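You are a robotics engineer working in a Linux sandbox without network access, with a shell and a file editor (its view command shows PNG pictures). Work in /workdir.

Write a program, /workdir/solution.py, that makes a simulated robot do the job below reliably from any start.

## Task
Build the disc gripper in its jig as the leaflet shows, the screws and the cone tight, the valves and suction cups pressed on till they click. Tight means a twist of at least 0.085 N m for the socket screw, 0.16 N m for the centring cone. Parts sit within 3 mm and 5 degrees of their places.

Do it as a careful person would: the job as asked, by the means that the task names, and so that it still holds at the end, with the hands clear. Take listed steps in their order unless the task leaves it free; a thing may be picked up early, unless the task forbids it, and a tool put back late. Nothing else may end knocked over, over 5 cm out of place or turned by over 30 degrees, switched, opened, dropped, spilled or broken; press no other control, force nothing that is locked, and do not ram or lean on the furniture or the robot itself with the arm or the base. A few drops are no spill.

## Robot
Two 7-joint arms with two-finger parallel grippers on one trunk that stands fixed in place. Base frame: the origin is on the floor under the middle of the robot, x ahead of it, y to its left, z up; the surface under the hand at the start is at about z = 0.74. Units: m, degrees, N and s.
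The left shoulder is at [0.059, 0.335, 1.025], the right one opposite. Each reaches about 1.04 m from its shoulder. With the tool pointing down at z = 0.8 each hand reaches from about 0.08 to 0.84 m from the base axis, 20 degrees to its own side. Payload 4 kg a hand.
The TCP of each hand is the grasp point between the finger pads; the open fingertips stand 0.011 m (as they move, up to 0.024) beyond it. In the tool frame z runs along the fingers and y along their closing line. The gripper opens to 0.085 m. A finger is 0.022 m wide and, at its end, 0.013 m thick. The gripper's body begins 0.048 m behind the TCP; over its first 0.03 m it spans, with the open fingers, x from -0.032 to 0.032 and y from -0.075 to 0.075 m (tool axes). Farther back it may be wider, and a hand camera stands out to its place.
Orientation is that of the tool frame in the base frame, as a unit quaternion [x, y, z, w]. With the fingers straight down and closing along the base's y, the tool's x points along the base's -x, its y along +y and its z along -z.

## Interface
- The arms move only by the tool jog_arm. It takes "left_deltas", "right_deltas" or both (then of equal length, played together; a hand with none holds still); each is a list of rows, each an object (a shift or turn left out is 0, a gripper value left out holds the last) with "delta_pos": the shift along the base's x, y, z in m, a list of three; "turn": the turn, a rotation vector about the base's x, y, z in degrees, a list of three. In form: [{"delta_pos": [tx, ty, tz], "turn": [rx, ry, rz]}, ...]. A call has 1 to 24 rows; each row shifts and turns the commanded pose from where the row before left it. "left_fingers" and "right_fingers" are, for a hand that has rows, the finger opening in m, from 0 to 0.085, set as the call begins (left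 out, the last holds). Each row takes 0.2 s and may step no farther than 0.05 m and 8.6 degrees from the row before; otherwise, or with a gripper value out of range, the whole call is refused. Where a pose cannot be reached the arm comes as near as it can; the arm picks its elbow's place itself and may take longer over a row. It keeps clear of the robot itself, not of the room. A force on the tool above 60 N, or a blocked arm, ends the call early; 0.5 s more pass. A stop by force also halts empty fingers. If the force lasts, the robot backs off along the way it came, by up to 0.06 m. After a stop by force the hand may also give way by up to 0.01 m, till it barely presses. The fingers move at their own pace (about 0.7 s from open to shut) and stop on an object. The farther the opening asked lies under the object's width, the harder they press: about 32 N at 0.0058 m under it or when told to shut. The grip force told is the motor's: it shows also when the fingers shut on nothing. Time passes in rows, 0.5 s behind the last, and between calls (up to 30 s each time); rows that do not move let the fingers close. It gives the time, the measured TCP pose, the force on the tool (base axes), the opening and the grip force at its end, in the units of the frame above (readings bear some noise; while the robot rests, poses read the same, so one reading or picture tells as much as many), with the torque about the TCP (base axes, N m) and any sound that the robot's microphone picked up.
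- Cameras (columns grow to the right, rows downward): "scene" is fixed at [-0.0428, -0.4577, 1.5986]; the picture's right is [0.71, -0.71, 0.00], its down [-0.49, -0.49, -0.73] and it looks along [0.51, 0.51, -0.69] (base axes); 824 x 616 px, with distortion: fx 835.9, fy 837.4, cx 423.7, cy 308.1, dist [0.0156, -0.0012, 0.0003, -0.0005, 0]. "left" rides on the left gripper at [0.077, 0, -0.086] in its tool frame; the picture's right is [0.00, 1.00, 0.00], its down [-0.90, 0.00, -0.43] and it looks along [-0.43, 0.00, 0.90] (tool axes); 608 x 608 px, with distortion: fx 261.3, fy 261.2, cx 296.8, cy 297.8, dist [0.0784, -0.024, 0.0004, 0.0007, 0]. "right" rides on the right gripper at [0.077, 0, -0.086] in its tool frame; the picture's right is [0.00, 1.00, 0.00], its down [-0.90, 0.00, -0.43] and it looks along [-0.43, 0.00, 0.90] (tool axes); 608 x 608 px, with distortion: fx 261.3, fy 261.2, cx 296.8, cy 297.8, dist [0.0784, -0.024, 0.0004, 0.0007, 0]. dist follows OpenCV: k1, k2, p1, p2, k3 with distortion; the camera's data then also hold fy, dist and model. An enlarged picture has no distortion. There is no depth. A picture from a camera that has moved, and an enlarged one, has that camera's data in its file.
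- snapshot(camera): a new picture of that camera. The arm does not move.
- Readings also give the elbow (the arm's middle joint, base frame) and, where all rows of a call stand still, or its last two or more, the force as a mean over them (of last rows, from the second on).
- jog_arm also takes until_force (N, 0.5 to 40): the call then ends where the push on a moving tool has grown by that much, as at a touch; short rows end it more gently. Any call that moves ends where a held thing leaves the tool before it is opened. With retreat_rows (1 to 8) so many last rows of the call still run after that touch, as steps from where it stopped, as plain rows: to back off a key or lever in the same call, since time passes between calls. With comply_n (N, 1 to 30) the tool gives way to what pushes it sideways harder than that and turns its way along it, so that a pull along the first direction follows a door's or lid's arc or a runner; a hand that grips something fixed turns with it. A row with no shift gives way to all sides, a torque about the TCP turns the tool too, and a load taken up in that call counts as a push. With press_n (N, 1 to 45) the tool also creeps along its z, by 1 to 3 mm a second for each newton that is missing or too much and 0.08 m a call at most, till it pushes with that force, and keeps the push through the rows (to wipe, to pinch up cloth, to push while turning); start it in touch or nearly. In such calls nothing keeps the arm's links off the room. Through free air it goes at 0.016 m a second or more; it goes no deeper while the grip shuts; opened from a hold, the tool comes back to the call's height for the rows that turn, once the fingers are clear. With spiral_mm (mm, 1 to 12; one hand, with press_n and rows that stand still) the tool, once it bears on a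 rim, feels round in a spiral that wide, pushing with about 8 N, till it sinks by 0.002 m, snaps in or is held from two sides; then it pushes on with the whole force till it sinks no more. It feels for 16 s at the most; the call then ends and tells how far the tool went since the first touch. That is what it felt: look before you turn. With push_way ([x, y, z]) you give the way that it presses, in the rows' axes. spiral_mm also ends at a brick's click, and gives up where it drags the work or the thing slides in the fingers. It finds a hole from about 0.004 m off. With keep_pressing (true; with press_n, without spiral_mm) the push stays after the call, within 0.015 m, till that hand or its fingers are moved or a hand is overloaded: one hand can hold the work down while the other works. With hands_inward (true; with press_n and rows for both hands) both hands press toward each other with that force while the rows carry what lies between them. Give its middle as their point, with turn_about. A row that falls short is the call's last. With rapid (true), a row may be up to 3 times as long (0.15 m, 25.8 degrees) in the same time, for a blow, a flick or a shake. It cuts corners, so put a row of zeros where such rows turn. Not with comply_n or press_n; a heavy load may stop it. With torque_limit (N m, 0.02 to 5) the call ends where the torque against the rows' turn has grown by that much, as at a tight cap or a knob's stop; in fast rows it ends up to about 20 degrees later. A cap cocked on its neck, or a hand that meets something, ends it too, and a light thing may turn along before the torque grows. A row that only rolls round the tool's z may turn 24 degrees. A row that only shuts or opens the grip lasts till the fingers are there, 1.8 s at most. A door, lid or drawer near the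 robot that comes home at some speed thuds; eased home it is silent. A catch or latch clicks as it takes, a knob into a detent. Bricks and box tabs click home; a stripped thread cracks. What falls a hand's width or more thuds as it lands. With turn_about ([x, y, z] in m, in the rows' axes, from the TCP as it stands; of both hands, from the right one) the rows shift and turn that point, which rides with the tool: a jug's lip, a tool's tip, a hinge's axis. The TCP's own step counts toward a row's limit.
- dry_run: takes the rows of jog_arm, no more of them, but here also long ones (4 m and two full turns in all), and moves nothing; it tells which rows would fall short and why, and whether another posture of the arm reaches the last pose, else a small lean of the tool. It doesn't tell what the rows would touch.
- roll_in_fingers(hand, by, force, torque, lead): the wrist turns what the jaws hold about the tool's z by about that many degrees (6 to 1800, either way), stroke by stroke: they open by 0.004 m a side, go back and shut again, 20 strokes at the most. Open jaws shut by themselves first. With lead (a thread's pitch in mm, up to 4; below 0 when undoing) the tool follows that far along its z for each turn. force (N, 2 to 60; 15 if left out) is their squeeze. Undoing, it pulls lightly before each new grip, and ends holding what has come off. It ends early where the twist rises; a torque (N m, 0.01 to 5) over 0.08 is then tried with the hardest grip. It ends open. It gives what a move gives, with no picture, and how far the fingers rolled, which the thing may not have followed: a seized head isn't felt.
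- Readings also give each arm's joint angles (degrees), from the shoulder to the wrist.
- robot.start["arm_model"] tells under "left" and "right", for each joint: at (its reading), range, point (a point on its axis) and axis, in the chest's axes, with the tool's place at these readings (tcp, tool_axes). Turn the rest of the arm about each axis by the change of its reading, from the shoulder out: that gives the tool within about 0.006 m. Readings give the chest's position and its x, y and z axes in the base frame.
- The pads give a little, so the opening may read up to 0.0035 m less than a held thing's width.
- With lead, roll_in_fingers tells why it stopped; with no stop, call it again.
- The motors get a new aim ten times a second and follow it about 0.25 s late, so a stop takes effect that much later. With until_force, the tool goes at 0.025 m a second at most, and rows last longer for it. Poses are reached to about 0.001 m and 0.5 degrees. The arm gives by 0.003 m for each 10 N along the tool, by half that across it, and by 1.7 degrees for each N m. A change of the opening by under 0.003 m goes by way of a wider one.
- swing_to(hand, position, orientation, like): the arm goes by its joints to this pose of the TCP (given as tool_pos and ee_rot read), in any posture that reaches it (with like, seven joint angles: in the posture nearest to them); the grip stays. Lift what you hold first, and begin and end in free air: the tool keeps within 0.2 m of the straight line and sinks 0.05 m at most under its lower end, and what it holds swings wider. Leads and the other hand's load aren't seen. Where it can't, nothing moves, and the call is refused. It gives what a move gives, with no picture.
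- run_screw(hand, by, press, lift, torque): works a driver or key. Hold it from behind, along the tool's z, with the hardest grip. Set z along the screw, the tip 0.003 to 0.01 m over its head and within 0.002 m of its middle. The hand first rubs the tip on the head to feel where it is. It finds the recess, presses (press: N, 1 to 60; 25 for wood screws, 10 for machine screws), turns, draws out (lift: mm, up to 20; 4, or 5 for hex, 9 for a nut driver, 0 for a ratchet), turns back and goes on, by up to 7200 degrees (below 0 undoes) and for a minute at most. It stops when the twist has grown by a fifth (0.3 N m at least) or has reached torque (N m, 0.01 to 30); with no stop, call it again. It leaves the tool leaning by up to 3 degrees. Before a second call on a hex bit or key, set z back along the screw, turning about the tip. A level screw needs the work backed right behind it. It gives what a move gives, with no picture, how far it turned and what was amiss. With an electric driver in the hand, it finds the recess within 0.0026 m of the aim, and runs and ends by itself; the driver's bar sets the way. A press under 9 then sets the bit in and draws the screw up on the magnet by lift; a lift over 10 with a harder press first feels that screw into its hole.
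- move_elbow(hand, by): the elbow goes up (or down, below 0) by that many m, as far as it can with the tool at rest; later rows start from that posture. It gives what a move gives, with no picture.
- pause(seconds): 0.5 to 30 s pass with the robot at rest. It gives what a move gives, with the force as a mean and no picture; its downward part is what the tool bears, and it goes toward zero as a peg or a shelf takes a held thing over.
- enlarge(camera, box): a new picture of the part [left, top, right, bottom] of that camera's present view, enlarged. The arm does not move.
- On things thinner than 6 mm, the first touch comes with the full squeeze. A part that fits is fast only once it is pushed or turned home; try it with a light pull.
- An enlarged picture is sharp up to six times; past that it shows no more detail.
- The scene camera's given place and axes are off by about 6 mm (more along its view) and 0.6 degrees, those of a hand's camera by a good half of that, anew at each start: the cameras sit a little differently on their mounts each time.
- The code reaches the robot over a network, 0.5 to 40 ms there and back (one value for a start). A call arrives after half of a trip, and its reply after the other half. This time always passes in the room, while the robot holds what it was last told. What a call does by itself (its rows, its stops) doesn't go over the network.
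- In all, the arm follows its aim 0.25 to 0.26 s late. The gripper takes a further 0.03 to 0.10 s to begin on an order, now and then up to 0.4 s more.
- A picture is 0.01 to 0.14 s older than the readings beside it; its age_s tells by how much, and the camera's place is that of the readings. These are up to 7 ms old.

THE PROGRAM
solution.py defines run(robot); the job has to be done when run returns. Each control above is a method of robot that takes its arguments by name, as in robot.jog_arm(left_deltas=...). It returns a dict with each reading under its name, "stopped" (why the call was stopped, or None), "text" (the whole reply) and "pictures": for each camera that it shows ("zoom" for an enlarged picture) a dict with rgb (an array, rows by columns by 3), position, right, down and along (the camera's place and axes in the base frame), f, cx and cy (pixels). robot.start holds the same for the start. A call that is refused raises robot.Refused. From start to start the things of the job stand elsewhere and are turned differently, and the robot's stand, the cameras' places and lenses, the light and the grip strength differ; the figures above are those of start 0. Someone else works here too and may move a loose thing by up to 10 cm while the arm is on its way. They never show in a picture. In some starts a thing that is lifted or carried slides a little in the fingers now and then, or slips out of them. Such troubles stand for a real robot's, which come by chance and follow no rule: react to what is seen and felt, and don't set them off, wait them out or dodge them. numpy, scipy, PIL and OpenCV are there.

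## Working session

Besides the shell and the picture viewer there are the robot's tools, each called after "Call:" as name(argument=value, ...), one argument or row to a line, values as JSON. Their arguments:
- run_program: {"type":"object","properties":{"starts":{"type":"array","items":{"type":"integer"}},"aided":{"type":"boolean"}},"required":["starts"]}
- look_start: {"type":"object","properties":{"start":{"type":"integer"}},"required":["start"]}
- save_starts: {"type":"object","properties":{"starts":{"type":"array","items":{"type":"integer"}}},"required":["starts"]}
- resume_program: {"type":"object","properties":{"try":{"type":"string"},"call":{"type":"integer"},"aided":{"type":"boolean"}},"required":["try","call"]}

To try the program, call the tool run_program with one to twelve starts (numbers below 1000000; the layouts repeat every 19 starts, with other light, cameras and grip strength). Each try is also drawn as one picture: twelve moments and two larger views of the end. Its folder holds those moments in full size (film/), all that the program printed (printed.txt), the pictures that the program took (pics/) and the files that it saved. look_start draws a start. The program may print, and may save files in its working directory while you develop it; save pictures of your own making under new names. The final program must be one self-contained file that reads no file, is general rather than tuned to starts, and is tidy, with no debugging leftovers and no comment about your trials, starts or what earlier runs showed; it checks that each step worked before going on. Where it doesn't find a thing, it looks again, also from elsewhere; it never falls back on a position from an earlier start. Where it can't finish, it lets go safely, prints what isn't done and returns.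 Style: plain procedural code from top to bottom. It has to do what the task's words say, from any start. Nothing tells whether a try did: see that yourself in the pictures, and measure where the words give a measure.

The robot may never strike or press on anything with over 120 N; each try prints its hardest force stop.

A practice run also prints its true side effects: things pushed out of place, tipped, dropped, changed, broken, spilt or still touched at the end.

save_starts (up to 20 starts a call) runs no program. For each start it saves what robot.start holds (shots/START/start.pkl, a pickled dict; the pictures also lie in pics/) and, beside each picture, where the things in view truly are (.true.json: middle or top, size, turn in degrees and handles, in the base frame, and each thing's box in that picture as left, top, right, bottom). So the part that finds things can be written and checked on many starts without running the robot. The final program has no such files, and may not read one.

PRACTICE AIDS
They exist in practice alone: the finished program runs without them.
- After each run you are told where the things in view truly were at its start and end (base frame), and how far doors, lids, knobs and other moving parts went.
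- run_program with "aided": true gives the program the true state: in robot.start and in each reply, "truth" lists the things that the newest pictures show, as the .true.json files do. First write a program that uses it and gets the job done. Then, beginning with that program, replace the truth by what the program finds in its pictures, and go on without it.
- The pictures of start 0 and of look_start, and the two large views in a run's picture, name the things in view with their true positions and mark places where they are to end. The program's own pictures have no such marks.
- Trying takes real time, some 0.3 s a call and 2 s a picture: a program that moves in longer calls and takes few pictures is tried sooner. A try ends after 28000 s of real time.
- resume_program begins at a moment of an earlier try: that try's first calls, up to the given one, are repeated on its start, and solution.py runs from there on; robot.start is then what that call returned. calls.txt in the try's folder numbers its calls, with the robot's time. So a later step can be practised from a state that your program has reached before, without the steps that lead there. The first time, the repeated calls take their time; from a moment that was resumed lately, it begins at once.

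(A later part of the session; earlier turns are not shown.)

```bash
cd /workdir && cat p_scan.py
```

```text
# ---------------------------------------------------------------- seeing a thing from close by

@dataclass(eq=False)
class Thing:
    """level: the height of what it lies on. doubtful: it needs a closer look before a hand takes it."""
    kind: SimpleNamespace
    pose: np.ndarray
    level: float = TABLE
    mounted: bool = False
    racked: bool = False
    doubtful: bool = False


def named(job, name):
    return [thing for thing in job.things if thing.kind.name == name]


def missing(job):
    return [name for name, kind in KINDS.items() if len(named(job, name)) < kind.count]


def is_loose(thing):
    return not (thing.mounted or thing.racked)


def is_standing(thing):
    return lean_of(thing.pose) < 4


def middle_of(thing):
    return transform(thing.pose, [0, 0, thing.kind.height - min(thing.kind.height / 2, 0.015)])


def resting(kind, place, turn):
    """The pose in which a thing that is turned like this lies over the place and touches its level."""
    middle = turn @ [0, 0, kind.height - min(kind.height / 2, 0.015)]
    return pose_of(place - np.r_[middle[:2], (kind.points @ turn[2]).min()], turn)


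def shapes_round(job, thing):
    """What may hide parts of the thing: the fingers and its neighbours."""
    for hand in job.hands:
        if hand.part:
            hand.part.pose = hand.pose @ hand.grip
    near = [(other.kind.drawing, other.pose) for other in job.things if other is not thing
            and np.linalg.norm(other.pose[:2, 3] - thing.pose[:2, 3]) < thing.kind.radius + other.kind.radius + 0.09]
    return near + [(hand_shapes(hand.opening), hand.pose) for hand in job.hands
                   if np.linalg.norm(hand.pose[:3, 3] - thing.pose[:3, 3]) < 0.22]


def measure(job, hand, thing, strict=False):
    """Looks at a standing thing and corrects its pose. Tells whether it was seen."""
    kind = thing.kind
    view = view_of(job, hand, middle_of(thing), np.hypot(kind.radius, min(kind.height, 0.05) / 3) + 0.009)
    others = shapes_round(job, thing)
    turns = range(-4, 5, 2) if kind.repeat else [0]
    guesses = [nudged(thing.pose, np.array([0, 0, z, 0, 0, yaw])) for yaw in turns for z in (-1.2 * MM, 1.2 * MM)]
    pose = search(view, kind.drawing, guesses, 0.006, others)
    pose, share = refine(view, kind.drawing, pose, [0.002, 0.002, 0.002, 0.2, 0.2, 2 if kind.repeat else 0.01], others)
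    if kind.radius < 0.015 or kind.name in ("key", "jig"):
        sight = middle_of(thing) - view["pose"][:3, 3]
        pose = shifted(pose, sight * (thing.pose[2, 3] - pose[2, 3]) / sight[2])
    seen = share >= kind.match + 0.2 * strict
    if seen:
        thing.pose = pose
    return seen


def turns_at_rest(kind):
    """The ways in which a thing may be turned when it has fallen."""
    spins = np.arange(0, kind.repeat % 360 or 1, max(6, 0.35 / kind.radius))
    return [rotation([0, 0, heading]) @ rotation([0, tilt, 0]) @ rotation([0, 0, spin - heading * (tilt < 45)])
            for tilt in kind.rests if tilt or kind.name != "key"
            for heading in range(0, 360, 360 if tilt % 180 == 0 else 45 if tilt < 45 else 15 if kind.repeat else 10)
            for spin in spins]


def evidence_for(job, view, thing):
    """How each pixel speaks for or against the thing's tinted portion, and its bare one, being there."""
    mat, tints = tints_of(view["rgb"])
    own = ndimage.binary_closing(tints[thing.kind.tint], np.ones((3, 3)))
    known, alike = np.zeros((2, *own.shape), bool)
    for drawing, pose in shapes_round(job, thing):
        covered = ndimage.binary_dilation(silhouette(view, slices_of(drawing, 2), pose))
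        known |= covered
        if thing.kind.tint == "grey" or any(drawing is kind.drawing for kind in KINDS.values() if kind.tint == thing.kind.tint):
            alike |= covered
    return (np.select([own & ~alike, mat & ~own], [1, -1], 0).astype(np.float32),
            np.select([mat | own, ~known], [-1, 1], 0).astype(np.float32))


def fit_anyhow(job, view, thing, levels):
    """Fits a thing that may lie in any way, on one of the levels, to the picture's colours and edges.

    Gives the thing as it seems to lie and the area (mm2) that speaks for it, which is 0 if the fit is poor.
    """
    kind, sight = thing.kind, project(view, middle_of(thing))
    per_mm = min(1.0, 0.03 / kind.radius)
    small = shrunk(view, int(len(view["rgb"]) * per_mm * np.linalg.norm(middle_of(thing) - view["pose"][:3, 3]) / view["f"] / MM))
    evidence, slices, others = evidence_for(job, small, thing), slices_of(kind.drawing, 1 / per_mm), shapes_round(job, thing)
    span = int((0.012 + kind.radius / 4) / MM * per_mm)
    padded = [np.pad(layer, span) for layer in evidence]
    guesses = []
    for level, turn in product(levels, turns_at_rest(kind)):
        height = middle_of(Thing(kind, resting(kind, UP * level, turn)))[2]
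        middle = ray_to_height(view, sight, height)
        pose = resting(kind, np.r_[middle[:2], level], turn)
        drawn = silhouette(small, slices, pose, kind.bare)
        votes = sum(cv2.matchTemplate(layer, np.float32(drawn == value), cv2.TM_CCORR)
                    for value, layer in zip((1, 2) if kind.bare else (1,), padded))
        slide = np.array(np.unravel_index(votes.argmax(), votes.shape))[::-1] - span
        guesses.append((votes.max(), level, shifted(pose, ray_to_height(small, project(small, middle) + slide, height) - middle)))
    fits = []
    spread = [0.003, 0.003, 0.12 * kind.radius, 4, 4, 5]
    for _, level, pose in sorted(guesses, key=lambda guess: -guess[0])[:16]:
        for picture in (small, small, view) if per_mm < 1 else (view,):
            pose, share = refine(picture, kind.drawing, pose, spread, others)
        drawn = silhouette(small, slices, pose, kind.bare)
        area = (evidence[0][drawn == 1].sum() + evidence[1][drawn == 2].sum()) / per_mm ** 2
        good = share > 0.7 * kind.match and area > 0.3 * np.count_nonzero(drawn) / per_mm ** 2
        fits.append((Thing(kind, pose, level, doubtful=True), max(area, 0) * (1 + share) * good))
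    found, area = max(fits, key=lambda fit: fit[1])
    if lean_of(found.pose) < (8 if kind.radius < 0.02 else 2.5):
        found.pose = upright(found.pose[:3, 3], yaw_of(found.pose))
    return found, area


def size_in_view(kind):
    return max(kind.radius * 1.3, kind.height - 0.01) + 0.016


def look_over(job, hand, part):
    """Looks from close by how a part lies."""
    found, area = fit_anyhow(job, view_of(job, hand, middle_of(part), size_in_view(part.kind)), part, [part.level])
    if not area:
        raise lost(job, part, "is not where it was")
    part.pose, part.doubtful = found.pose, False


def measure_grip(job, hand):
    """Looks at the part in the hand and corrects how it sits there. Tells whether it still sits well.

    The picture tells little of a small part's distance, so such a part is taken to have slid along its own axis.
    """
    kind, before = hand.part.kind, hand.grip
    view = view_of(job, hand, transform(hand.pose @ hand.grip, [0, 0, kind.height / 2 - 0.002]),
                   np.hypot(kind.radius, kind.height / 3) + 0.01)
    view["pose"] = hand.mount
    others = [(hand_shapes(hand.opening - MM), np.eye(4))]
    guesses = [hand.grip @ pose_of(-UP * slide * MM) for slide in range(-2, 18, 2)]
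    grip = search(view, kind.drawing, guesses, 0.003, others, level=False)
    grip, share = refine_from_round(view, kind.drawing, grip, 0.0006,
                                    [0.002, 0.002, 0.002, 1, 2, 3 if kind.repeat else 0.01], others)
    if kind.radius < 0.015:
        middle = transform(grip, [0, 0, kind.height / 2])
        sight, across = middle - hand.mount[:3, 3], np.cross(hand.grip[:3, 2], [0, 1, 0])
        grip = shifted(grip, sight * ((transform(hand.grip, [0, 0, kind.height / 2]) - middle) @ across) / (sight @ across))
    if share >= kind.match:
        hand.grip = grip
    return share >= kind.match and np.linalg.norm(grip[:3, 3] - before[:3, 3]) < 0.006


def see_handle(job, hand):
    """Finds how the key hangs in the fingers, from the outline of its yellow handle. Tells whether it was seen."""
    view = view_of(job, hand, transform(hand.pose, [0.002, 0, 0.005]), 0.052)
    view["pose"] = hand.mount
    red, green, blue = np.moveaxis(cv2.GaussianBlur(view["rgb"].astype(np.float32), (0, 0), 1.5), -1, 0)
    ways, side = spokes(1.0, 0, 36).T, np.sign(hand.grip[0, 1])

    def grip_of(x, z, swivel):
        turn = rotation([0, swivel, 0]) @ np.array([[0, side, 0], [side, 0, 0], [0, 0, -1]])
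        return pose_of([x * MM, 0, z * MM], turn) @ pose_of(-UP * KEY_LENGTH)

    def misfit(values, outline):
        drawn = project(view, transform(grip_of(*values), HANDLE["hull"] * MM))
        return np.r_[(drawn @ ways).max(0) - outline, values / [2, 30, 10]]

    for vivid in (0.125, 0.15, 0.18):
        yellow = (green - blue > vivid * (red + green + blue + 30)) & (green > 0.6 * red) & (green < red)
        labels, _ = ndimage.label(ndimage.binary_opening(yellow, iterations=3))
        pixels = np.argwhere((labels > 0) & (np.bincount(labels.ravel())[labels] > 2500))[:, ::-1]
        if len(pixels):
            fit = least_squares(misfit, np.zeros(3), loss="soft_l1", args=[(pixels @ ways).max(0)])
            if np.median(np.abs(fit.fun)) < 2.5:
                hand.grip = grip_of(*fit.x)
                return True
    return False


# ---------------------------------------------------------------- finding the things on the bench

CELL = 2.5 * MM
BENCH = np.stack(np.meshgrid(np.arange(0.2, 1.0, CELL), np.arange(-0.75, 0.75, CELL), [TABLE], indexing="ij"), -1)[:, :, 0]


def grown(cells, margin):
    size = 2 * int(round(margin / CELL)) + 1
    return cv2.dilate(cells.astype(np.uint8), cv2.getStructuringElement(cv2.MORPH_ELLIPSE, (size, size))) > 0


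def bench_map(view):
    """The view redrawn with one pixel for each cell of the bench, and the cells that it shows."""
    pixels, eye = project(view, BENCH).astype(np.float32), view["pose"][:3, 3]
    rgb = cv2.remap(cv2.GaussianBlur(view["rgb"], (0, 0), 1.2), pixels[..., 0], pixels[..., 1], cv2.INTER_LINEAR)
    return {"rgb": rgb, "f": (eye[2] - TABLE) / CELL, "centre": (eye - BENCH[0, 0])[1::-1] / CELL,
            "pose": pose_of(eye, [(0, 1, 0), (1, 0, 0), (0, 0, -1)]),
            "shown": in_picture(view, pixels) & (pixels[..., 1] < view["centre"][1] - 0.02 * view["f"])}


def shadow_of(kind, pose, bench):
    """The cells of the bench that a thing hides from the camera."""
    return silhouette(bench, slices_of(kind.drawing, 2.5), pose) > 0


def blobs_of(cells):
    """The patches that are no smaller than the smallest part."""
    labels, _ = ndimage.label(ndimage.binary_opening(ndimage.binary_fill_holes(cells), np.ones((2, 2))))
    return [labels == label for label in np.flatnonzero(np.bincount(labels.ravel())[1:] >= 8) + 1]


def fit_blob(view, bench, kind, blob):
    """Fits a standing thing of this kind to the patch. Gives the thing and by how much it passes as a match."""
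    middle = BENCH[blob].mean(0)
    if not 0.45 < blob.sum() / shadow_of(kind, upright(middle), bench).sum() < 2.2:
        return None, 0
    guesses = []
    for yaw in range(0, kind.repeat or 1, 6):
        if yaw % 12 == 0:
            offset = middle - BENCH[shadow_of(kind, upright(middle, yaw), bench)].mean(0)
        guesses.append(upright(middle + offset, yaw))
    pose = search(view, kind.drawing, guesses, 0.003 + 0.25 * kind.radius)
    pose, share = refine(view, kind.drawing, pose, [0.003, 0.003, 1e-5, 0.01, 0.01, 3 if kind.repeat else 0.01])
    shadow = shadow_of(kind, pose, bench)
    overlap = (shadow & blob).sum() / (shadow | blob).sum()
    return Thing(kind, pose, mounted=kind.name in ("jig", "rack")), min(share - 0.5 * kind.match, overlap - 0.45)


def levels_behind(job, eye, cells):
    """The heights on which a thing may lie that hides these cells of the bench from the eye."""
    rays = cells[::len(cells) // 9 + 1, None] + np.linspace(0, 0.3, 130)[:, None] * (eye - cells.mean(0))
    hidden = np.zeros(rays.shape[:2], bool)
    for thing in job.things:
        if thing.mounted and thing.kind.radius > 0.02:
            back = inverse(thing.pose)
            hidden |= hidden_by(thing.kind.drawing, transform(back, rays.reshape(-1, 3)) / MM,
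                                transform(back, eye) / MM).reshape(hidden.shape)
    hits = np.where(hidden, rays[..., 2], 0).max(1)[hidden.any(1)]
    return [TABLE] + ([np.percentile(hits, 50, method="lower") + 0.001] if len(hits) else [])


def inspect_blob(job, hand, kind, blob):
    """Looks closely whether the patch is a thing of this kind, lying in any way."""
    if not 0.15 < blob.sum() * CELL ** 2 / (2 * kind.radius * max(2 * kind.radius, min(kind.height, 0.05))) < 4:
        return None, 0
    place = BENCH[blob].mean(0)
    view = view_of(job, hand, place, size_in_view(kind))
    guess = Thing(kind, pose_of(place - middle_of(Thing(kind, np.eye(4)))))
    return fit_anyhow(job, view, guess, levels_behind(job, view["pose"][:3, 3], BENCH[blob]))


def in_rack(rack):
    return [Thing(KINDS[name], rack.pose @ home, TABLE + RACK_TOP, racked=True) for name, home in IN_RACK]


def take_stock(job, hand, closely):
    """Brings the list of things up to date with a view from above. Gives the middles of patches that it cuts."""
    view = enlarged(job, hand, (159, 13, 435, 289))
    bench = bench_map(view)
    mat, tints = tints_of(bench["rgb"], bench["shown"])
    known = {tint: np.zeros_like(mat) for tint in tints}

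    def account_for(thing):
        shadow = grown(shadow_of(thing.kind, thing.pose, bench), 0.004)
        for tint in {"grey", thing.kind.tint, *(("red", "orange") if thing.kind.tint in ("red", "orange") else ())}:
            known[tint] |= shadow

    for thing in list(job.things):
        shadow = shadow_of(thing.kind, thing.pose, bench)
        if is_loose(thing) and (shadow & mat).sum() > 0.7 * shadow.sum():
            job.things.remove(thing)
        else:
            account_for(thing)
    rim = grown(~bench["shown"], CELL)
    on_mat = np.zeros(mat.shape, np.uint8)
    if mat.any():
        cv2.fillConvexPoly(on_mat, cv2.convexHull(np.argwhere(mat)[:, ::-1].astype(np.int32)), 1)
    blobs = [(blob, tint) for tint, cells in tints.items() for blob in blobs_of(cells & ~known[tint])]
    cut = []
    for blob, tint in sorted(blobs, key=lambda pair: -pair[0].sum()):
        blob &= ~known[tint]
        if blob.sum() < 8 or on_mat[blob].mean() < 0.7:
            continue
        if (blob & rim).any():
            cut.append(BENCH[blob].mean(0))
            continue
        kinds = [kind for kind in KINDS.values() if kind.tint == tint and (kind.name in missing(job) or not closely)]
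        fits = [inspect_blob(job, hand, kind, blob) if closely and kind.name not in ("jig", "rack")
                else fit_blob(view, bench, kind, blob) for kind in kinds if closely or kind.name not in ("screw", "key")]
        found, margin = max(fits, key=lambda fit: fit[1], default=(None, 0))
        if margin > 0:
            for thing in [found] + (in_rack(found) if found.kind.name == "rack" else []):
                job.things.append(thing)
                account_for(thing)
    job.ground |= mat | (known["grey"] & bench["shown"])
    return cut


def lookout(hand, spot):
    """The pose from which the hand's camera looks down on the spot, as steeply as its reach allows."""
    outward = unit(np.cross(UP, hand.shoulder - spot))
    for lean in range(0, 40, 2):
        pose = pose_of(spot, rotation(outward * lean)) @ tool_pose([-0.07, 0, 0.355], 180 * hand.sign)
        if stretch(hand, pose) < ARM_LENGTH - 0.03:
            break
    return pose


def scan(job, place, closely):
    spot = np.array([np.clip(place[0], 0.38, 0.78), np.clip(place[1], -0.6, 0.6), TABLE])
    hand = job.hands[0 if spot[1] >= 0 else 1]
    travel(job, hand, lookout(hand, spot))
    return take_stock(job, hand, closely)


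def places_on_bench(xs, ys):
    """A grid of places, the left hand's first, in the order of a short path."""
    return [(x, y) for row, y in enumerate(ys) for x in xs[::(-1) ** row]]


def look_round(job, places, closely=True):
    """Scans the places, and then what their views cut, till nothing is missing."""
    cut = []
    for place in places:
        if missing(job) or not closely:
            cut += scan(job, place, closely)
    while cut and missing(job):
        place = cut.pop(0)
        if not job.ground[tuple(np.round((place - BENCH[0, 0])[:2] / CELL).astype(int))]:
            scan(job, place, closely)
            cut = [other for other in cut if np.linalg.norm(other - place) > 0.06]


def look_in_places(job, guesses):
    """Looks whether a missing thing stands in one of the places that were made for it."""
    for thing in guesses:
        if thing.kind.name in missing(job) and not any(np.linalg.norm(other.pose[:3, 3] - thing.pose[:3, 3]) < 0.01
                                                       for other in named(job, thing.kind.name)):
            choice = plan(job, [thing], [thing.pose], LEANS)
            if choice:
                travel(job, choice.hand, backed_off(choice.grasp), open_width(choice.width))
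                if measure(job, choice.hand, thing, strict=True):
                    job.things.append(thing)


def look_again(job):
    """Searches for what is missing, first where it was last seen, then all over the bench from other viewpoints."""
    look_round(job, job.last_seen[:2] + np.vstack([(0, 0), spokes(0.16, 0)]))
    look_in_places(job, job.seats + [thing for rack in named(job, "rack") for thing in in_rack(rack)])
    look_round(job, places_on_bench((0.4, 0.56, 0.76), (0.6, 0.37, 0.12, -0.12, -0.37, -0.6)))
    if missing(job):
        raise GiveUp("these are not found: " + ", ".join(missing(job)))


def far_wall(ground):
    """Points on whatever closes off the bench's far side, such as the leaflet, which leans away."""
    closed = ndimage.binary_opening(~ground & (BENCH[..., 0] > 0.55), np.ones((16, 3)))
    starts = np.where(closed, BENCH[..., 0], 2).min(0) + 2 * ~(ground & (BENCH[..., 0] < 0.6)).any(0)
    starts = ndimage.minimum_filter1d(ndimage.median_filter(starts, 41), 13)
    feet = [(x, y) for x, y in zip(starts[::5], BENCH[0, ::5, 1]) if x < 0.87 and abs(y) < 0.6]
    return np.array([(x + 0.3 * z, y, TABLE + z) for x, y in feet for z in np.arange(0, 0.28, 0.015)]).reshape(-1, 3)


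def survey(job):
    look_round(job, places_on_bench((0.42, 0.7), (0.5, 0.25, 0.0, -0.25, -0.5)), closely=False)
    look_again(job)
    job.wall = far_wall(job.ground)
```

```bash
cd /workdir && cat p_fit.py d_log.py lib.py
```

```text
# ---------------------------------------------------------------- fitting a drawing to a picture

def hidden_by(drawing, points, eye):
    """Which points (mm, in the drawing's frame) its solids hide from the eye."""
    steps = np.r_[np.arange(0.6, 14, 0.6), np.arange(14, 60, 1.5), np.arange(60, 280, 5)]
    probes = points[:, None] + unit(eye - points)[:, None] * steps[:, None]
    hidden = np.zeros(len(points), bool)
    for shape in drawing:
        if "stencil" not in shape:
            continue
        if "profile" in shape:
            flat = np.stack([np.linalg.norm(probes[..., :2] - shape["at"], axis=-1), probes[..., 2]], -1)
            level = True
        else:
            flat = probes[..., :2]
            level = (probes[..., 2] > shape["bottom"] + 0.15) & (probes[..., 2] < shape["top"] - 0.15)
        mask, low, cell = shape["stencil"]
        index = np.clip(np.round((flat - low) / cell).astype(int), 0, np.array(mask.shape[::-1]) - 1)
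        hidden |= (mask[index[..., 1], index[..., 0]] & level).any(1)
    return hidden


def edges_of(drawing, eye, spacing):
    """Points and directions (mm) along the drawing's creases and along its outlines as seen from the eye."""
    points, ways, lines = [], [], []
    for shape in drawing:
        lines += shape.get("lines", [])
        for radius, z in shape.get("rings", []):
            around = spokes(1.0, 3, max(16, int(2 * np.pi * radius / spacing)))
            points.append(np.c_[shape["at"] + radius * around, np.full(len(around), z)])
            ways.append(np.c_[-around[:, 1], around[:, 0], np.zeros(len(around))])
        if "profile" in shape:
            toward = eye[:2] - shape["at"]
            for (r0, z0), (r1, z1) in zip(shape["profile"][:-1], shape["profile"][1:]):
                if z1 - z0 < 1.5:
                    continue
                grazing = (r0 + (r1 - r0) / (z1 - z0) * (eye[2] - z0)) / (np.linalg.norm(toward) + 1e-9)
                for side in (-1, 1) if abs(grazing) < 1 else ():
                    angle = np.arctan2(toward[1], toward[0]) + side * np.arccos(grazing)
                    out = np.array([np.cos(angle), np.sin(angle)])
                    lines.append((np.r_[shape["at"] + r0 * out, z0], np.r_[shape["at"] + r1 * out, z1]))
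        if "hull" in shape:
            rays = unit(shape["hull"] - eye)
            flat = rays @ np.linalg.svd(rays.mean(0, keepdims=True))[2].T
            rim = shape["hull"][cv2.convexHull(np.float32(flat[:, 1:] / flat[:, :1]), returnPoints=False).ravel()]
            lines += zip(rim, np.roll(rim, 1, 0))
        if "corners" in shape:
            for a, b in zip(shape["corners"], np.roll(shape["corners"], 1, 0)):
                for level in ("top", "bottom"):
                    if level in shape["edges"]:
                        lines.append((np.r_[a, shape[level]], np.r_[b, shape[level]]))
                if "sides" in shape["edges"]:
                    lines.append((np.r_[a, shape["bottom"]], np.r_[a, shape["top"]]))
    for a, b in lines:
        count = max(1, int(np.linalg.norm(b - a) / spacing))
        points.append(a + np.outer((np.arange(count) + 0.5) / count, b - a))
        ways.append(np.tile(unit(b - a), (count, 1)))
    return np.vstack(points), np.vstack(ways)


def project(view, points):
    local = transform(inverse(view["pose"]), points)
    return view["f"] * local[..., :2] / np.maximum(local[..., 2:], 1e-3) + view["centre"]


def ray_to_height(view, pixels, z):
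    flat = (np.asarray(pixels, float) - view["centre"]) / view["f"]
    rays = np.concatenate([flat, np.ones_like(flat[..., :1])], -1) @ view["pose"][:3, :3].T
    return view["pose"][:3, 3] + rays * (z - view["pose"][2, 3]) / np.minimum(rays[..., 2:], -1e-3)


def in_picture(view, pixels, border=3):
    return ((pixels > border) & (pixels < np.array(view["rgb"].shape[1::-1]) - 1 - border)).all(-1)


def seen_edges(view, drawing, pose, others, spacing):
    """The drawing's edge points and directions (m, own frame) that should show in the view."""
    eye = view["pose"][:3, 3]
    local_eye = transform(inverse(pose), eye) / MM
    points, ways = edges_of(drawing, local_eye, spacing)
    placed = transform(pose, points * MM)
    keep = in_picture(view, project(view, placed))
    keep[keep] = ~hidden_by(drawing, points[keep], local_eye)
    for other, other_pose in others:
        back = inverse(other_pose)
        keep[keep] = ~hidden_by(other, transform(back, placed[keep]) / MM, transform(back, eye) / MM)
    return points[keep] * MM, ways[keep]


def pixels_and_normals(view, pose, points, ways):
    pixels = project(view, transform(pose, points))
    along = unit(project(view, transform(pose, points + 0.1 * MM * ways)) - pixels)
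    return pixels, np.stack([-along[:, 1], along[:, 0]], 1)


def slopes_of(rgb, blur):
    """Colour gradients across and down the picture, relative to the brightness nearby."""
    smooth = cv2.GaussianBlur(rgb.astype(np.float32), (0, 0), blur)
    level = cv2.GaussianBlur(smooth.mean(2), (0, 0), 8 * blur)[..., None] + 20
    return [cv2.Sobel(smooth, cv2.CV_32F, *order) * (blur / 8) / level for order in ((1, 0), (0, 1))]


def edge_maps(view, shrink):
    """For twelve directions, how much each place of the shrunk picture looks like an edge across it."""
    small = cv2.resize(view["rgb"], None, fx=1 / shrink, fy=1 / shrink, interpolation=cv2.INTER_AREA)
    across, down = slopes_of(small, 0.9)
    strengths = [np.linalg.norm(across * np.cos(a) + down * np.sin(a), axis=2) for a in np.arange(12) * np.pi / 12]
    strengths = np.array([s / (s + 0.04) for s in strengths])
    return strengths - np.roll(strengths, 6, 0)


def search(view, drawing, poses, reach, others=(), level=True):
    """The best match among the poses, each slid by up to reach (level, or square to the view)."""
    sketch = seen_edges(view, drawing, poses[0], (), 3.0)[0]
    if not len(sketch):
        return poses[0]
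    middle = transform(poses[0], sketch.mean(0))
    depth = transform(inverse(view["pose"]), middle)[2]
    per_mm = view["f"] * MM / depth
    shrink = max(1, int(round(per_mm * 0.4)))
    span = int(reach / MM * per_mm / shrink) + 1
    maps = np.pad(edge_maps(view, shrink), ((0, 0), (span, span), (span, span)))
    best = (-np.inf, poses[0], np.zeros(2))
    for pose in poses:
        points, ways = seen_edges(view, drawing, pose, others, min(4.0 * shrink / per_mm, len(sketch) / 100))
        pixels, normals = pixels_and_normals(view, pose, points, ways)
        bins = np.round(np.arctan2(normals[:, 1], normals[:, 0]) / np.pi * 12).astype(int) % 12
        votes = np.zeros((2 * span + 1, 2 * span + 1), np.float32)
        for direction, (u, v) in zip(bins, ((pixels + 0.5) / shrink).astype(int)):
            window = maps[direction, v:v + 2 * span + 1, u:u + 2 * span + 1]
            if window.shape == votes.shape:
                votes += window
        votes /= len(points) + 10
        if votes.max() > best[0]:
            v, u = np.unravel_index(votes.argmax(), votes.shape)
            best = (votes.max(), pose, np.array([u - span, v - span], float) * shrink)
    _, pose, slide = best
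    if level:
        return shifted(pose, ray_to_height(view, project(view, middle) + slide, middle[2]) - middle)
    return shifted(pose, view["pose"][:3, :2] @ slide * depth / view["f"])


def refine(view, drawing, pose, spread, others=(), prior=None):
    """Draws the pose onto the picture's edges. spread is how far its six values may lie from the prior.

    Gives the pose and the share of the expected edges that were found in place.
    """
    if "slopes" not in view:
        view["slopes"] = slopes_of(view["rgb"], 1.2)
    prior = pose if prior is None else prior
    spread = np.asarray(spread, float)
    per_mm = view["f"] * MM / np.linalg.norm(pose[:3, 3] - view["pose"][:3, 3])
    share = 0.0
    for stage, width in enumerate((max(4.0, 0.9 * per_mm), max(3.0, 0.55 * per_mm), 3.0, 2.5, 2.5)):
        if stage in (0, 2):
            points, ways = seen_edges(view, drawing, pose, others, max(0.4, 4.0 / per_mm))
        if len(points) < 12:
            return pose, 0.0
        pixels, normals = pixels_and_normals(view, pose, points, ways)
        offsets = np.arange(-int(2 * width), int(2 * width) + 1) * 0.75
        line = (pixels[:, None] + normals[:, None] * offsets[:, None]).astype(np.float32)
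        across, down = (cv2.remap(s, line[..., 0], line[..., 1], cv2.INTER_LINEAR) for s in view["slopes"])
        nu, nv = normals[:, 0, None, None], normals[:, 1, None, None]
        strength = np.linalg.norm(across * nu + down * nv, axis=2)
        askew = np.linalg.norm(down * nu - across * nv, axis=2)
        inner = strength[:, 1:-1]
        peaks = (inner >= strength[:, :-2]) & (inner > strength[:, 2:]) & (inner > 1.5 * askew[:, 1:-1])
        worth = peaks * inner / (inner + 0.03)
        pick = np.argmax(worth * np.exp(-0.5 * (offsets[1:-1] / width) ** 2), 1)
        rows = np.arange(len(points))
        before, at, after = strength[rows, pick], strength[rows, pick + 1], strength[rows, pick + 2]
        found = offsets[pick + 1] + 0.375 * np.clip((after - before) / (2 * at - before - after + 1e-9), -1, 1)
        worth = worth[rows, pick]
        steps = np.diag([1e-5] * 3 + [0.01] * 3)
        moves = np.stack([((project(view, transform(nudged(pose, s), points)) - pixels) * normals).sum(1) / s.sum()
                          for s in steps], 1) * spread
        start, change = difference(pose, prior) / spread, np.zeros(6)
        for _ in range(6):
            weights = 0.3 * worth / (1 + ((found - moves @ change) / (0.3 * width)) ** 2) ** 2
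            normal = moves.T @ (moves * weights[:, None]) + np.eye(6)
            change = np.linalg.solve(normal, moves.T @ (weights * found) - start)
        pose = nudged(pose, change * spread)
        share = np.mean((worth > 0.2) & (np.abs(found - moves @ change) < max(1.3, 0.2 * per_mm)))
    return pose, share


def refine_from_round(view, drawing, pose, step, spread, others=()):
    """The best of the fits that begin at the pose and a step to each side of it, for things with close edges."""
    starts = [pose @ pose_of([x * step, y * step, 0]) for x, y in product((0, -1, 1), repeat=2)]
    return max((refine(view, drawing, start, spread, others) for start in starts), key=lambda fit: fit[1])


def silhouette(view, slices, pose, bare=0):
    """A picture of what the slices cover: 1 where they are tinted and 2 where they are bare."""
    picture = np.zeros(view["rgb"].shape[:2], np.uint8)
    pixels = np.round(project(view, transform(pose, np.vstack(slices) * MM)) * 16).astype(np.int32)
    outlines = np.split(pixels, np.cumsum([len(outline) for outline in slices[:-1]]))
    heights = np.array([outline[0, 2] for outline in slices]) * MM
    for index in np.argsort(-np.abs(heights - transform(inverse(pose), view["pose"][:3, 3])[2])):
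        cv2.fillPoly(picture, [outlines[index]], 2 if heights[index] < bare else 1, shift=4)
    return picture


def shrunk(view, size):
    scale = size / len(view["rgb"])
    return {"rgb": cv2.resize(view["rgb"], (size, size), interpolation=cv2.INTER_AREA), "pose": view["pose"],
            "f": view["f"] * scale, "centre": (view["centre"] + 0.5) * scale - 0.5}


def tints_of(rgb, shown=True):
    """Where the picture shows the green mat, and where it shows each other tint."""
    red, green, blue = np.moveaxis(np.log(rgb + 6.0), -1, 0)
    greenness, warmth = green - (red + blue) / 2, red - blue
    mat = shown & (greenness > 0.09) & (warmth < 0.4)
    if mat.any():
        warmth = warmth - np.median(warmth[mat])
        mat = shown & (greenness > 0.58 * np.median(greenness[mat])) & (np.abs(warmth) < 0.35)
    grey = np.hypot(2 * greenness, warmth - 0.05) < 0.42
    tint = np.select([grey, warmth < 0, greenness < -0.16 * warmth], ["grey", "blue", "red"], "orange")
    return mat, {name: shown & ~mat & (tint == name) for name in ("grey", "blue", "red", "orange")}


import pickle, time, traceback
np.set_printoptions(precision=2, suppress=True, linewidth=200)
LOG=[]; TR=open('trace.txt','w'); NC=[0]; LAST={}; FITS=[]
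def note(*a): print(*a,file=TR,flush=True)
STATE=None
def keep(tag,view,**k):
    ok,j=cv2.imencode('.jpg',view['rgb'],[1,95])
    LOG.append(dict(tag=tag,jpg=j,view={a:view[a] for a in('f','centre','pose')},**k)); return len(LOG)-1
def mm6(d): return np.round(np.array(d)*[1e3,1e3,1e3,1,1,1],1)
def wrapped(f):
    inner=globals()[f.__name__[1:]]; globals()[f.__name__[1:]]=lambda *a,**k:f(inner,*a,**k)
@wrapped
def _command(inner,job,hand,control,moves=True,/,**a):
    try: return inner(job,hand,control,moves,**a)
    finally:
        r=job.reply; h=hand.side; NC[0]+=1
        ex=[l for l in r['text'].split('\n') if not l.startswith(('left_','right_','chest','t:','left joints','right joints'))]
        ex=[l.replace('the force on the tool changed by as much as was asked; the commanded pose now lies on the row\'s line, as far along as the tool got','TOUCH') for l in ex]
        op={k:(round(v,4) if isinstance(v,float) else v) for k,v in a.items() if 'deltas' not in k and k not in('hand','push_way','press','lift','by','lead')}
        note(f"#{NC[0]} {r['t']} {h[0]} {control[:4]}",op or '',np.round((tip_of(hand) if hand.part and hand.part.kind.name=='key' else hand.pose[:3,3])*1000,1),f"y{tool_yaw(hand,hand.pose):.0f}",'e',np.round((np.array(r[h+'_tool_pos'])-hand.pose[:3,3])*1e3,1),'F',r[h+'_force'],'T',r[h+'_wrist_torque'],'o',r[h+'_opening'],r[h+'_grasp_force'],ex or '')
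@wrapped
def _enlarged(inner,*a): NC[0]+=1; LAST['view']=inner(*a); LAST['first']=LAST.get('first') or LAST['view']; return LAST['view']
@wrapped
def _see_handle(inner,job,hand):
    r=inner(job,hand); note('  handle',keep('handle',LAST['view'],pose=hand.grip,kind='key'),hand.grip[:3,3]*1e3,'' if r else 'UNSEEN'); return r
@wrapped
def _refine(inner,view,drawing,pose,*a,**k):
    r=inner(view,drawing,pose,*a,**k); FITS.append(r); del FITS[:-20]; LAST.update(view=view,pose=r[0],share=r[1],others=a[1] if len(a)>1 else ()); return r
@wrapped
def _measure(inner,job,hand,thing,*a,**k):
    p=thing.pose; r=inner(job,hand,thing,*a,**k); n=thing.kind.name
    note('  measure',n,keep('m '+n,LAST['view'],pose=LAST['pose'],kind=n,guess=p,hand=hand.pose,opening=hand.opening,things=[(t.kind.name,t.pose) for t in job.things if t is not thing]),mm6(difference(LAST['pose'],p)),(thing.pose[:3,3]*1e3).round(1),round(LAST['share'],2),'' if r else 'UNSEEN'); return r
@wrapped
def _measure_grip(inner,job,hand,*a,**k):
    p=hand.grip; FITS.clear(); r=inner(job,hand,*a,**k); n=hand.part.kind.name
    LAST['pose'],LAST['share']=max(FITS,key=lambda f:f[1])
    note('  grip',n,keep('g '+n,LAST['view'],pose=LAST['pose'],kind=n,guess=p,opening=hand.opening),mm6(difference(hand.grip,p)),(LAST['pose'][:3,3]*1e3).round(1),round(LAST['share'],2),'' if r else 'UNSEEN'); return r
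@wrapped
def _see_tip(inner,hand,view,reach):
    FITS.clear()
    try: return inner(hand,view,reach)
    finally:
        p,s=max(FITS,key=lambda f:f[1]); note('  tip',keep('tip',view,pose=p,kind='key'),hand.grip[:3,3]*1e3,round(s,2))
@wrapped
def _aim_key(inner,job,hand,screw):
    p=screw.pose
    try: return inner(job,hand,screw)
    finally: note('  head',keep('head',LAST['view'],pose=screw.pose,kind='key'),mm6(difference(screw.pose,p)),(head_of(screw)*1e3).round(1),round(max(f[1] for f in FITS[-9:]),2))
@wrapped
def _take_stock(inner,job,hand,closely):
    b=list(job.things); t0=time.process_time(); LAST['first']=None; r=inner(job,hand,closely); f=lambda ts:[(t.kind.name,*(t.pose[:3,3]*1e3).round().astype(int).tolist(),round(lean_of(t.pose))) for t in ts]
    note('  scan',keep('scan',LAST['first'],things=[(t.kind.name,t.pose,t.mounted) for t in b],hand=hand.pose,opening=hand.opening),round(time.process_time()-t0,1),'+',f([t for t in job.things if t not in b]),'-',f([t for t in b if t not in job.things]),'cut',len(r)); return r
@wrapped
def _fit_anyhow(inner,job,view,thing,levels):
    t0=time.process_time(); r=inner(job,view,thing,levels); p=r[0].pose; n=thing.kind.name
    note('  anyhow',n,keep('a '+n,view,pose=p,kind=n,guess=thing.pose,levels=levels,hands=[(h.pose,h.opening) for h in job.hands],things=[(t.kind.name,t.pose,t.mounted) for t in job.things if t is not thing]),(middle_of(r[0])*1e3).round(1),'tilt',round(lean_of(p)),'head',round(np.degrees(np.arctan2(p[1,2],p[0,2]))),'lv',round(r[0].level,3),'area',round(r[1]),round(time.process_time()-t0,1)); return r
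@wrapped
def _best_hold(inner,job,part):
    t0=time.process_time(); r=inner(job,part); note('=h',part.kind.name,round(lean_of(part.pose)),r and (r.hand.side,round(float(r.room)*1e3,1),round(float(np.degrees(np.arcsin(r.grasp[2,0])))),'left',round(r.left),'w',round(r.width*1e3,1)),round(time.process_time()-t0,1)); return r
@wrapped
def _far_wall(inner,g):
    r=inner(g); LOG.append(dict(tag='ground',ground=np.packbits(g),wall=r)); return r
@wrapped
def _plan(inner,job,parts,*a):
    t0=time.process_time(); r=inner(job,parts,*a); note('==',parts[0].kind.name,r and (r.hand.side,round(float(r.room)*1e3,1),round(float(r.room)*1e3,1),round(180-lean_of(r.grasp))),round(time.process_time()-t0,1)); return r
@wrapped
def _line_up(inner,*a):
    r=inner(*a); LAST['rel']=r[1]; return r
def depth(hand): note('  depth',mm6(difference(hand.pose,LAST['rel'])))
@wrapped
def _lower(inner,job,hand,rel):
    try: inner(job,hand,rel)
    finally: depth(hand)
@wrapped
def _press_home(inner,job,hand):
    try: inner(job,hand)
    finally: depth(hand)
Trouble.__init__=lambda s,m:(Exception.__init__(s,m),note('!! TROUBLE',m))[0]
@wrapped
def _calibrate(inner,job,h): r=inner(job,h); note('  calib',r,round(LAST['share'],2),mm6(difference(h.mount,CAMERA_MOUNT))); return r
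_run=run
def run(robot):
    try: _run(robot)
    finally: pickle.dump(LOG,open('log.pkl','wb'))

CK={}
def checkpoint(job,name):
    ix=lambda t:None if t is None else job.things.index(t)
    CK[name]=pickle.dumps(dict(NC=NC[0],wall=job.wall,ground=job.ground,things=[(t.kind.name,t.pose,t.level,t.mounted,t.racked,t.doubtful) for t in job.things],hands=[{**vars(h),'part':ix(h.part)} for h in job.hands])); note('CHECKPOINT',name,NC[0]); pickle.dump(CK,open('ck.pkl','wb'))
def restore(job):
    import base64,zlib
    d=pickle.loads(zlib.decompress(base64.b64decode(STATE))); NC[0]=d['NC']; job.wall,job.ground=d['wall'],d['ground']; job.things=[Thing(KINDS[a[0]],*a[1:]) for a in d['things']]
    job.hands=[SimpleNamespace(**{**h,'part':None if h['part'] is None else job.things[h['part']]}) for h in d['hands']]
@wrapped
def _tighten(inner,job,*a):
    if 'key' not in CK: checkpoint(job,'key')
    return inner(job,*a)
@wrapped
def _fill(inner,job,name,*a):
    checkpoint(job,name); return inner(job,name,*a)
import pickle,sys,time,glob
from PIL import Image
for f in "p_head.py p_draw.py p_parts.py p_fit.py p_arm.py p_plan.py p_scan.py p_job.py".split(): exec(open(f).read())
exec(open('dv.py').read().split("exec(open(f).read())\n")[1])
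def vw(e): return dict(e['view'],rgb=cv2.imdecode(e['jpg'],1))
def job_at(L,i):
    e=L[i]; g=[x for x in L if x['tag']=='ground'][0]
    hs=[SimpleNamespace(side=s,sign=n,shoulder=np.array([.06,.33*n,1.025]),mount=CAMERA_MOUNT,pose=p,opening=o,part=None,grip=None,width=0) for (s,n),(p,o) in zip((('left',1),('right',-1)),e['hands'])]
    j=SimpleNamespace(things=[Thing(KINDS[n],p,mounted=m) for n,p,m in e['things']],hands=hs,wall=g['wall'],ground=np.unpackbits(g['ground']).reshape(BENCH.shape[:2])>0,mishaps=0,dice=np.random.default_rng(0))
    return j
```

```bash
cd /workdir && ls runs | tail -20 && cat dv.py | head -60 && cat rep.py sv.py tr.sh
```

```text
028_start62
028_start63
028_start64
028_start65
028_start66
028_start67
028_start68
029_start3
030_start57
030_start58
030_start59
030_start60
030_start61
030_start62
030_start63
030_start64
030_start65
030_start66
031_start59
031_start65
import pickle,sys,time,glob
from PIL import Image
for f in ['p_head.py','p_draw.py','p_fit.py']: exec(open(f).read())
np.set_printoptions(precision=2,suppress=True,linewidth=170)
MOUNT0=pose_of([0.0766,0,-0.0866],np.array([[0,1,0],[-.9026,0,-.4305],[-.4305,0,.9026]]).T)
def mkview(e,mount=MOUNT0):
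    c=e['cam']; p,R=e['cmd'][e['h']]
    tool=pose_of(p+0.35*(np.array(e['rd'][e['h']+'_tool_pos'])-p),R)
    return dict(rgb=c['rgb'],f=c['f'],centre=np.array([c['cx'],c['cy']]),pose=tool@mount,tool=tool)
def logs(n): return pickle.load(open(f'runs/{n}/log.pkl','rb'))
def overlay(v,items,scale=1,gamma=0.7,others=()):
    im=(255*(v['rgb']/255.)**gamma).astype(np.uint8)
    im=cv2.resize(im,None,fx=scale,fy=scale,interpolation=cv2.INTER_CUBIC)
    for d,p in items:
        pts,_=seen_edges(v,d,p,others,5/(v['f']*MM/np.linalg.norm(p[:3,3]-v['pose'][:3,3])))
        for u in (project(v,transform(p,pts))+0.5)*scale-0.5: cv2.circle(im,(int(u[0]*16),int(u[1]*16)),10,(255,0,255),-1,cv2.LINE_AA,4)
    return im
def show(ims,cols,out='/tmp/a.png',w=None):
    ims=[cv2.resize(i,(w,w),interpolation=cv2.INTER_AREA) if w else i for i in ims]
    while len(ims)%cols: ims.append(ims[0]*0)
    Image.fromarray(np.vstack([np.hstack(ims[i:i+cols]) for i in range(0,len(ims),cols)])).save(out)
def tri(obs):
    A=np.zeros((3,3));b=np.zeros(3)
    for v,uv in obs:
        d=unit(ray_to_height(v,uv,0)-v['pose'][:3,3]); M=np.eye(3)-np.outer(d,d); A+=M; b+=M@v['pose'][:3,3]
    return np.linalg.solve(A,b)
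# rep.py RUN... : anomalies of whole runs
import sys,re,glob
nums=lambda s:[float(x) for x in re.findall(r'-?\d+\.?\d*(?:e-?\d+)?',s)]
for r in sum([sorted(glob.glob(f'runs/{a}*')) for a in sys.argv[1:]],[]):
    try: T=open(r+'/trace.txt').read().split('\n')
    except: continue
    o=[]; t=0; cur=''; strokes=miss=0; low={}; scans=0
    for i,l in enumerate(T):
        w=l.split()
        if l.startswith('#'):
            t=w[1]; c=w[0]
            if 'spiral' in l: o.append('spiral')
            if 'torque_limit' in l and 'torque_limit' not in T[i-1]: strokes+=1
            if ' swin ' in l: o.append(f'SWING{c}')
            m=re.search(r"heard: ([^']*)",l)
            if m and m.group(1)!='snap': o.append(f'HEARD({m.group(1)}){c}')
            if 'out of reach' in l: o.append(f'OOR{c}')
            m=re.search(r"press_n': (\d+)",l)
            if m and int(m.group(1))>20: o.append('p'+m.group(1))
        elif l.startswith('=='):
            n=nums(l); s=f"|{w[1]}" if w[1]!=cur else '|'; cur=w[1]
            o.append(s+(f"({w[2][2]},room {n[0]},{n[1]},lean {n[2]:.0f})" if len(n)>3 and (min(n[:2])<2 or n[2]) else ' None' if len(n)<3 else ''))
        elif w[:1] in(['measure'],['grip']):
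            n=nums(l); k=w[0][0]+w[1]; low[k]=min(low.get(k,9),n[-1])
            if 'UNSEEN' in l or max(map(abs,n[1:4]))>(3 if w[0]=='measure' else 1.8) or w[0]=='grip' and max(map(abs,n[4:7]))>4: o.append(f"{k}:{n[0]:.0f}{n[1:7] if w[0]=='grip' else n[1:4]}{n[-1]}{' UNSEEN' if 'UNSEEN' in l else ''}".replace(' ','').replace('UNSEEN',' UNSEEN'))
        elif w[:1]==['head']: miss+=1; low['head']=min(low.get('head',9),nums(l)[-1])
        elif w[:1]==['tip']: low['tip']=min(low.get('tip',9),nums(l)[-1]); tipz=nums(l)[3]
        elif w[:1]==['handle'] and ('UNSEEN' in l or abs(nums(l)[3]-101)>4): o.append(l.strip().replace(' ','_'))
        elif w[:1]==['scan']: scans+=1
        elif w[:1]==['calib'] and 'False' in l: o.append(l)
        elif w[:1]==['anyhow'] or l.startswith('=h'): o.append('<'+' '.join(w).replace('anyhow ','').replace('[ ','[')+'>')
        elif 'TROUBLE' in l: o.append(f'\n  !!{c} {t} {l[11:]}')
    print(r[5:],f't={t} scans {scans} strokes {strokes}/{miss}',' '.join(o)); print('   low:',*[f'{k}={v}' for k,v in low.items() if v<.66])
# sv.py RUN:i RUN:j ... : show logged views with overlay
exec(open('lib.py').read())
ims=[]; C={}
for a in sys.argv[1:]:
    if ':' in a: r,a=a.split(':'); L=C.setdefault(r,None) or logs(r); C[r]=L
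    e=L[int(a)]; v=vw(e); o=[]
    if 'hand' in e: o=[(KINDS[n].drawing,p) for n,p in e['things'] if np.linalg.norm(p[:2,3]-e['pose'][:2,3])<.13]+[(hand_shapes(e['opening']),e['hand'])]
    im=overlay(v,[(KEY_TIP if e['tag']=='tip' else SCREW_HEAD if e['tag']=='head' else KINDS[e['kind']].drawing,e['pose'])] if 'pose' in e else [],others=o); cv2.putText(im,f"{r[4:]}:{a} {e['tag']}",(3,20),0,.7,(255,255,0),2); ims.append(im)
c=min(len(ims),3 if len(ims)<7 else 4); show(ims,c,w=450 if c==3 else 340 if c==4 else 600)
#!/bin/bash
# tr.sh RUN 'sed range' : compact trace
sed -n "$2p" runs/$1/trace.txt | sed -E "s/ e \[[^]]*\]//; s/ jog_ / /; s/'(left|right)_fingers': /f/; s/'//g; s/until_force: /uf/; s/  +/ /g; s/\[ /[/g; s/stopped in row [0-9]+ \((left|right) hand\): //; s/the commanded pose is now the measured one//; s/the (left|right) tool went since the first touch/went/" | if [ -z "$3" ]; then sed -E 's/ T \[[^]]*\]//'; else cat; fi | cut -c1-${W:-200}
```

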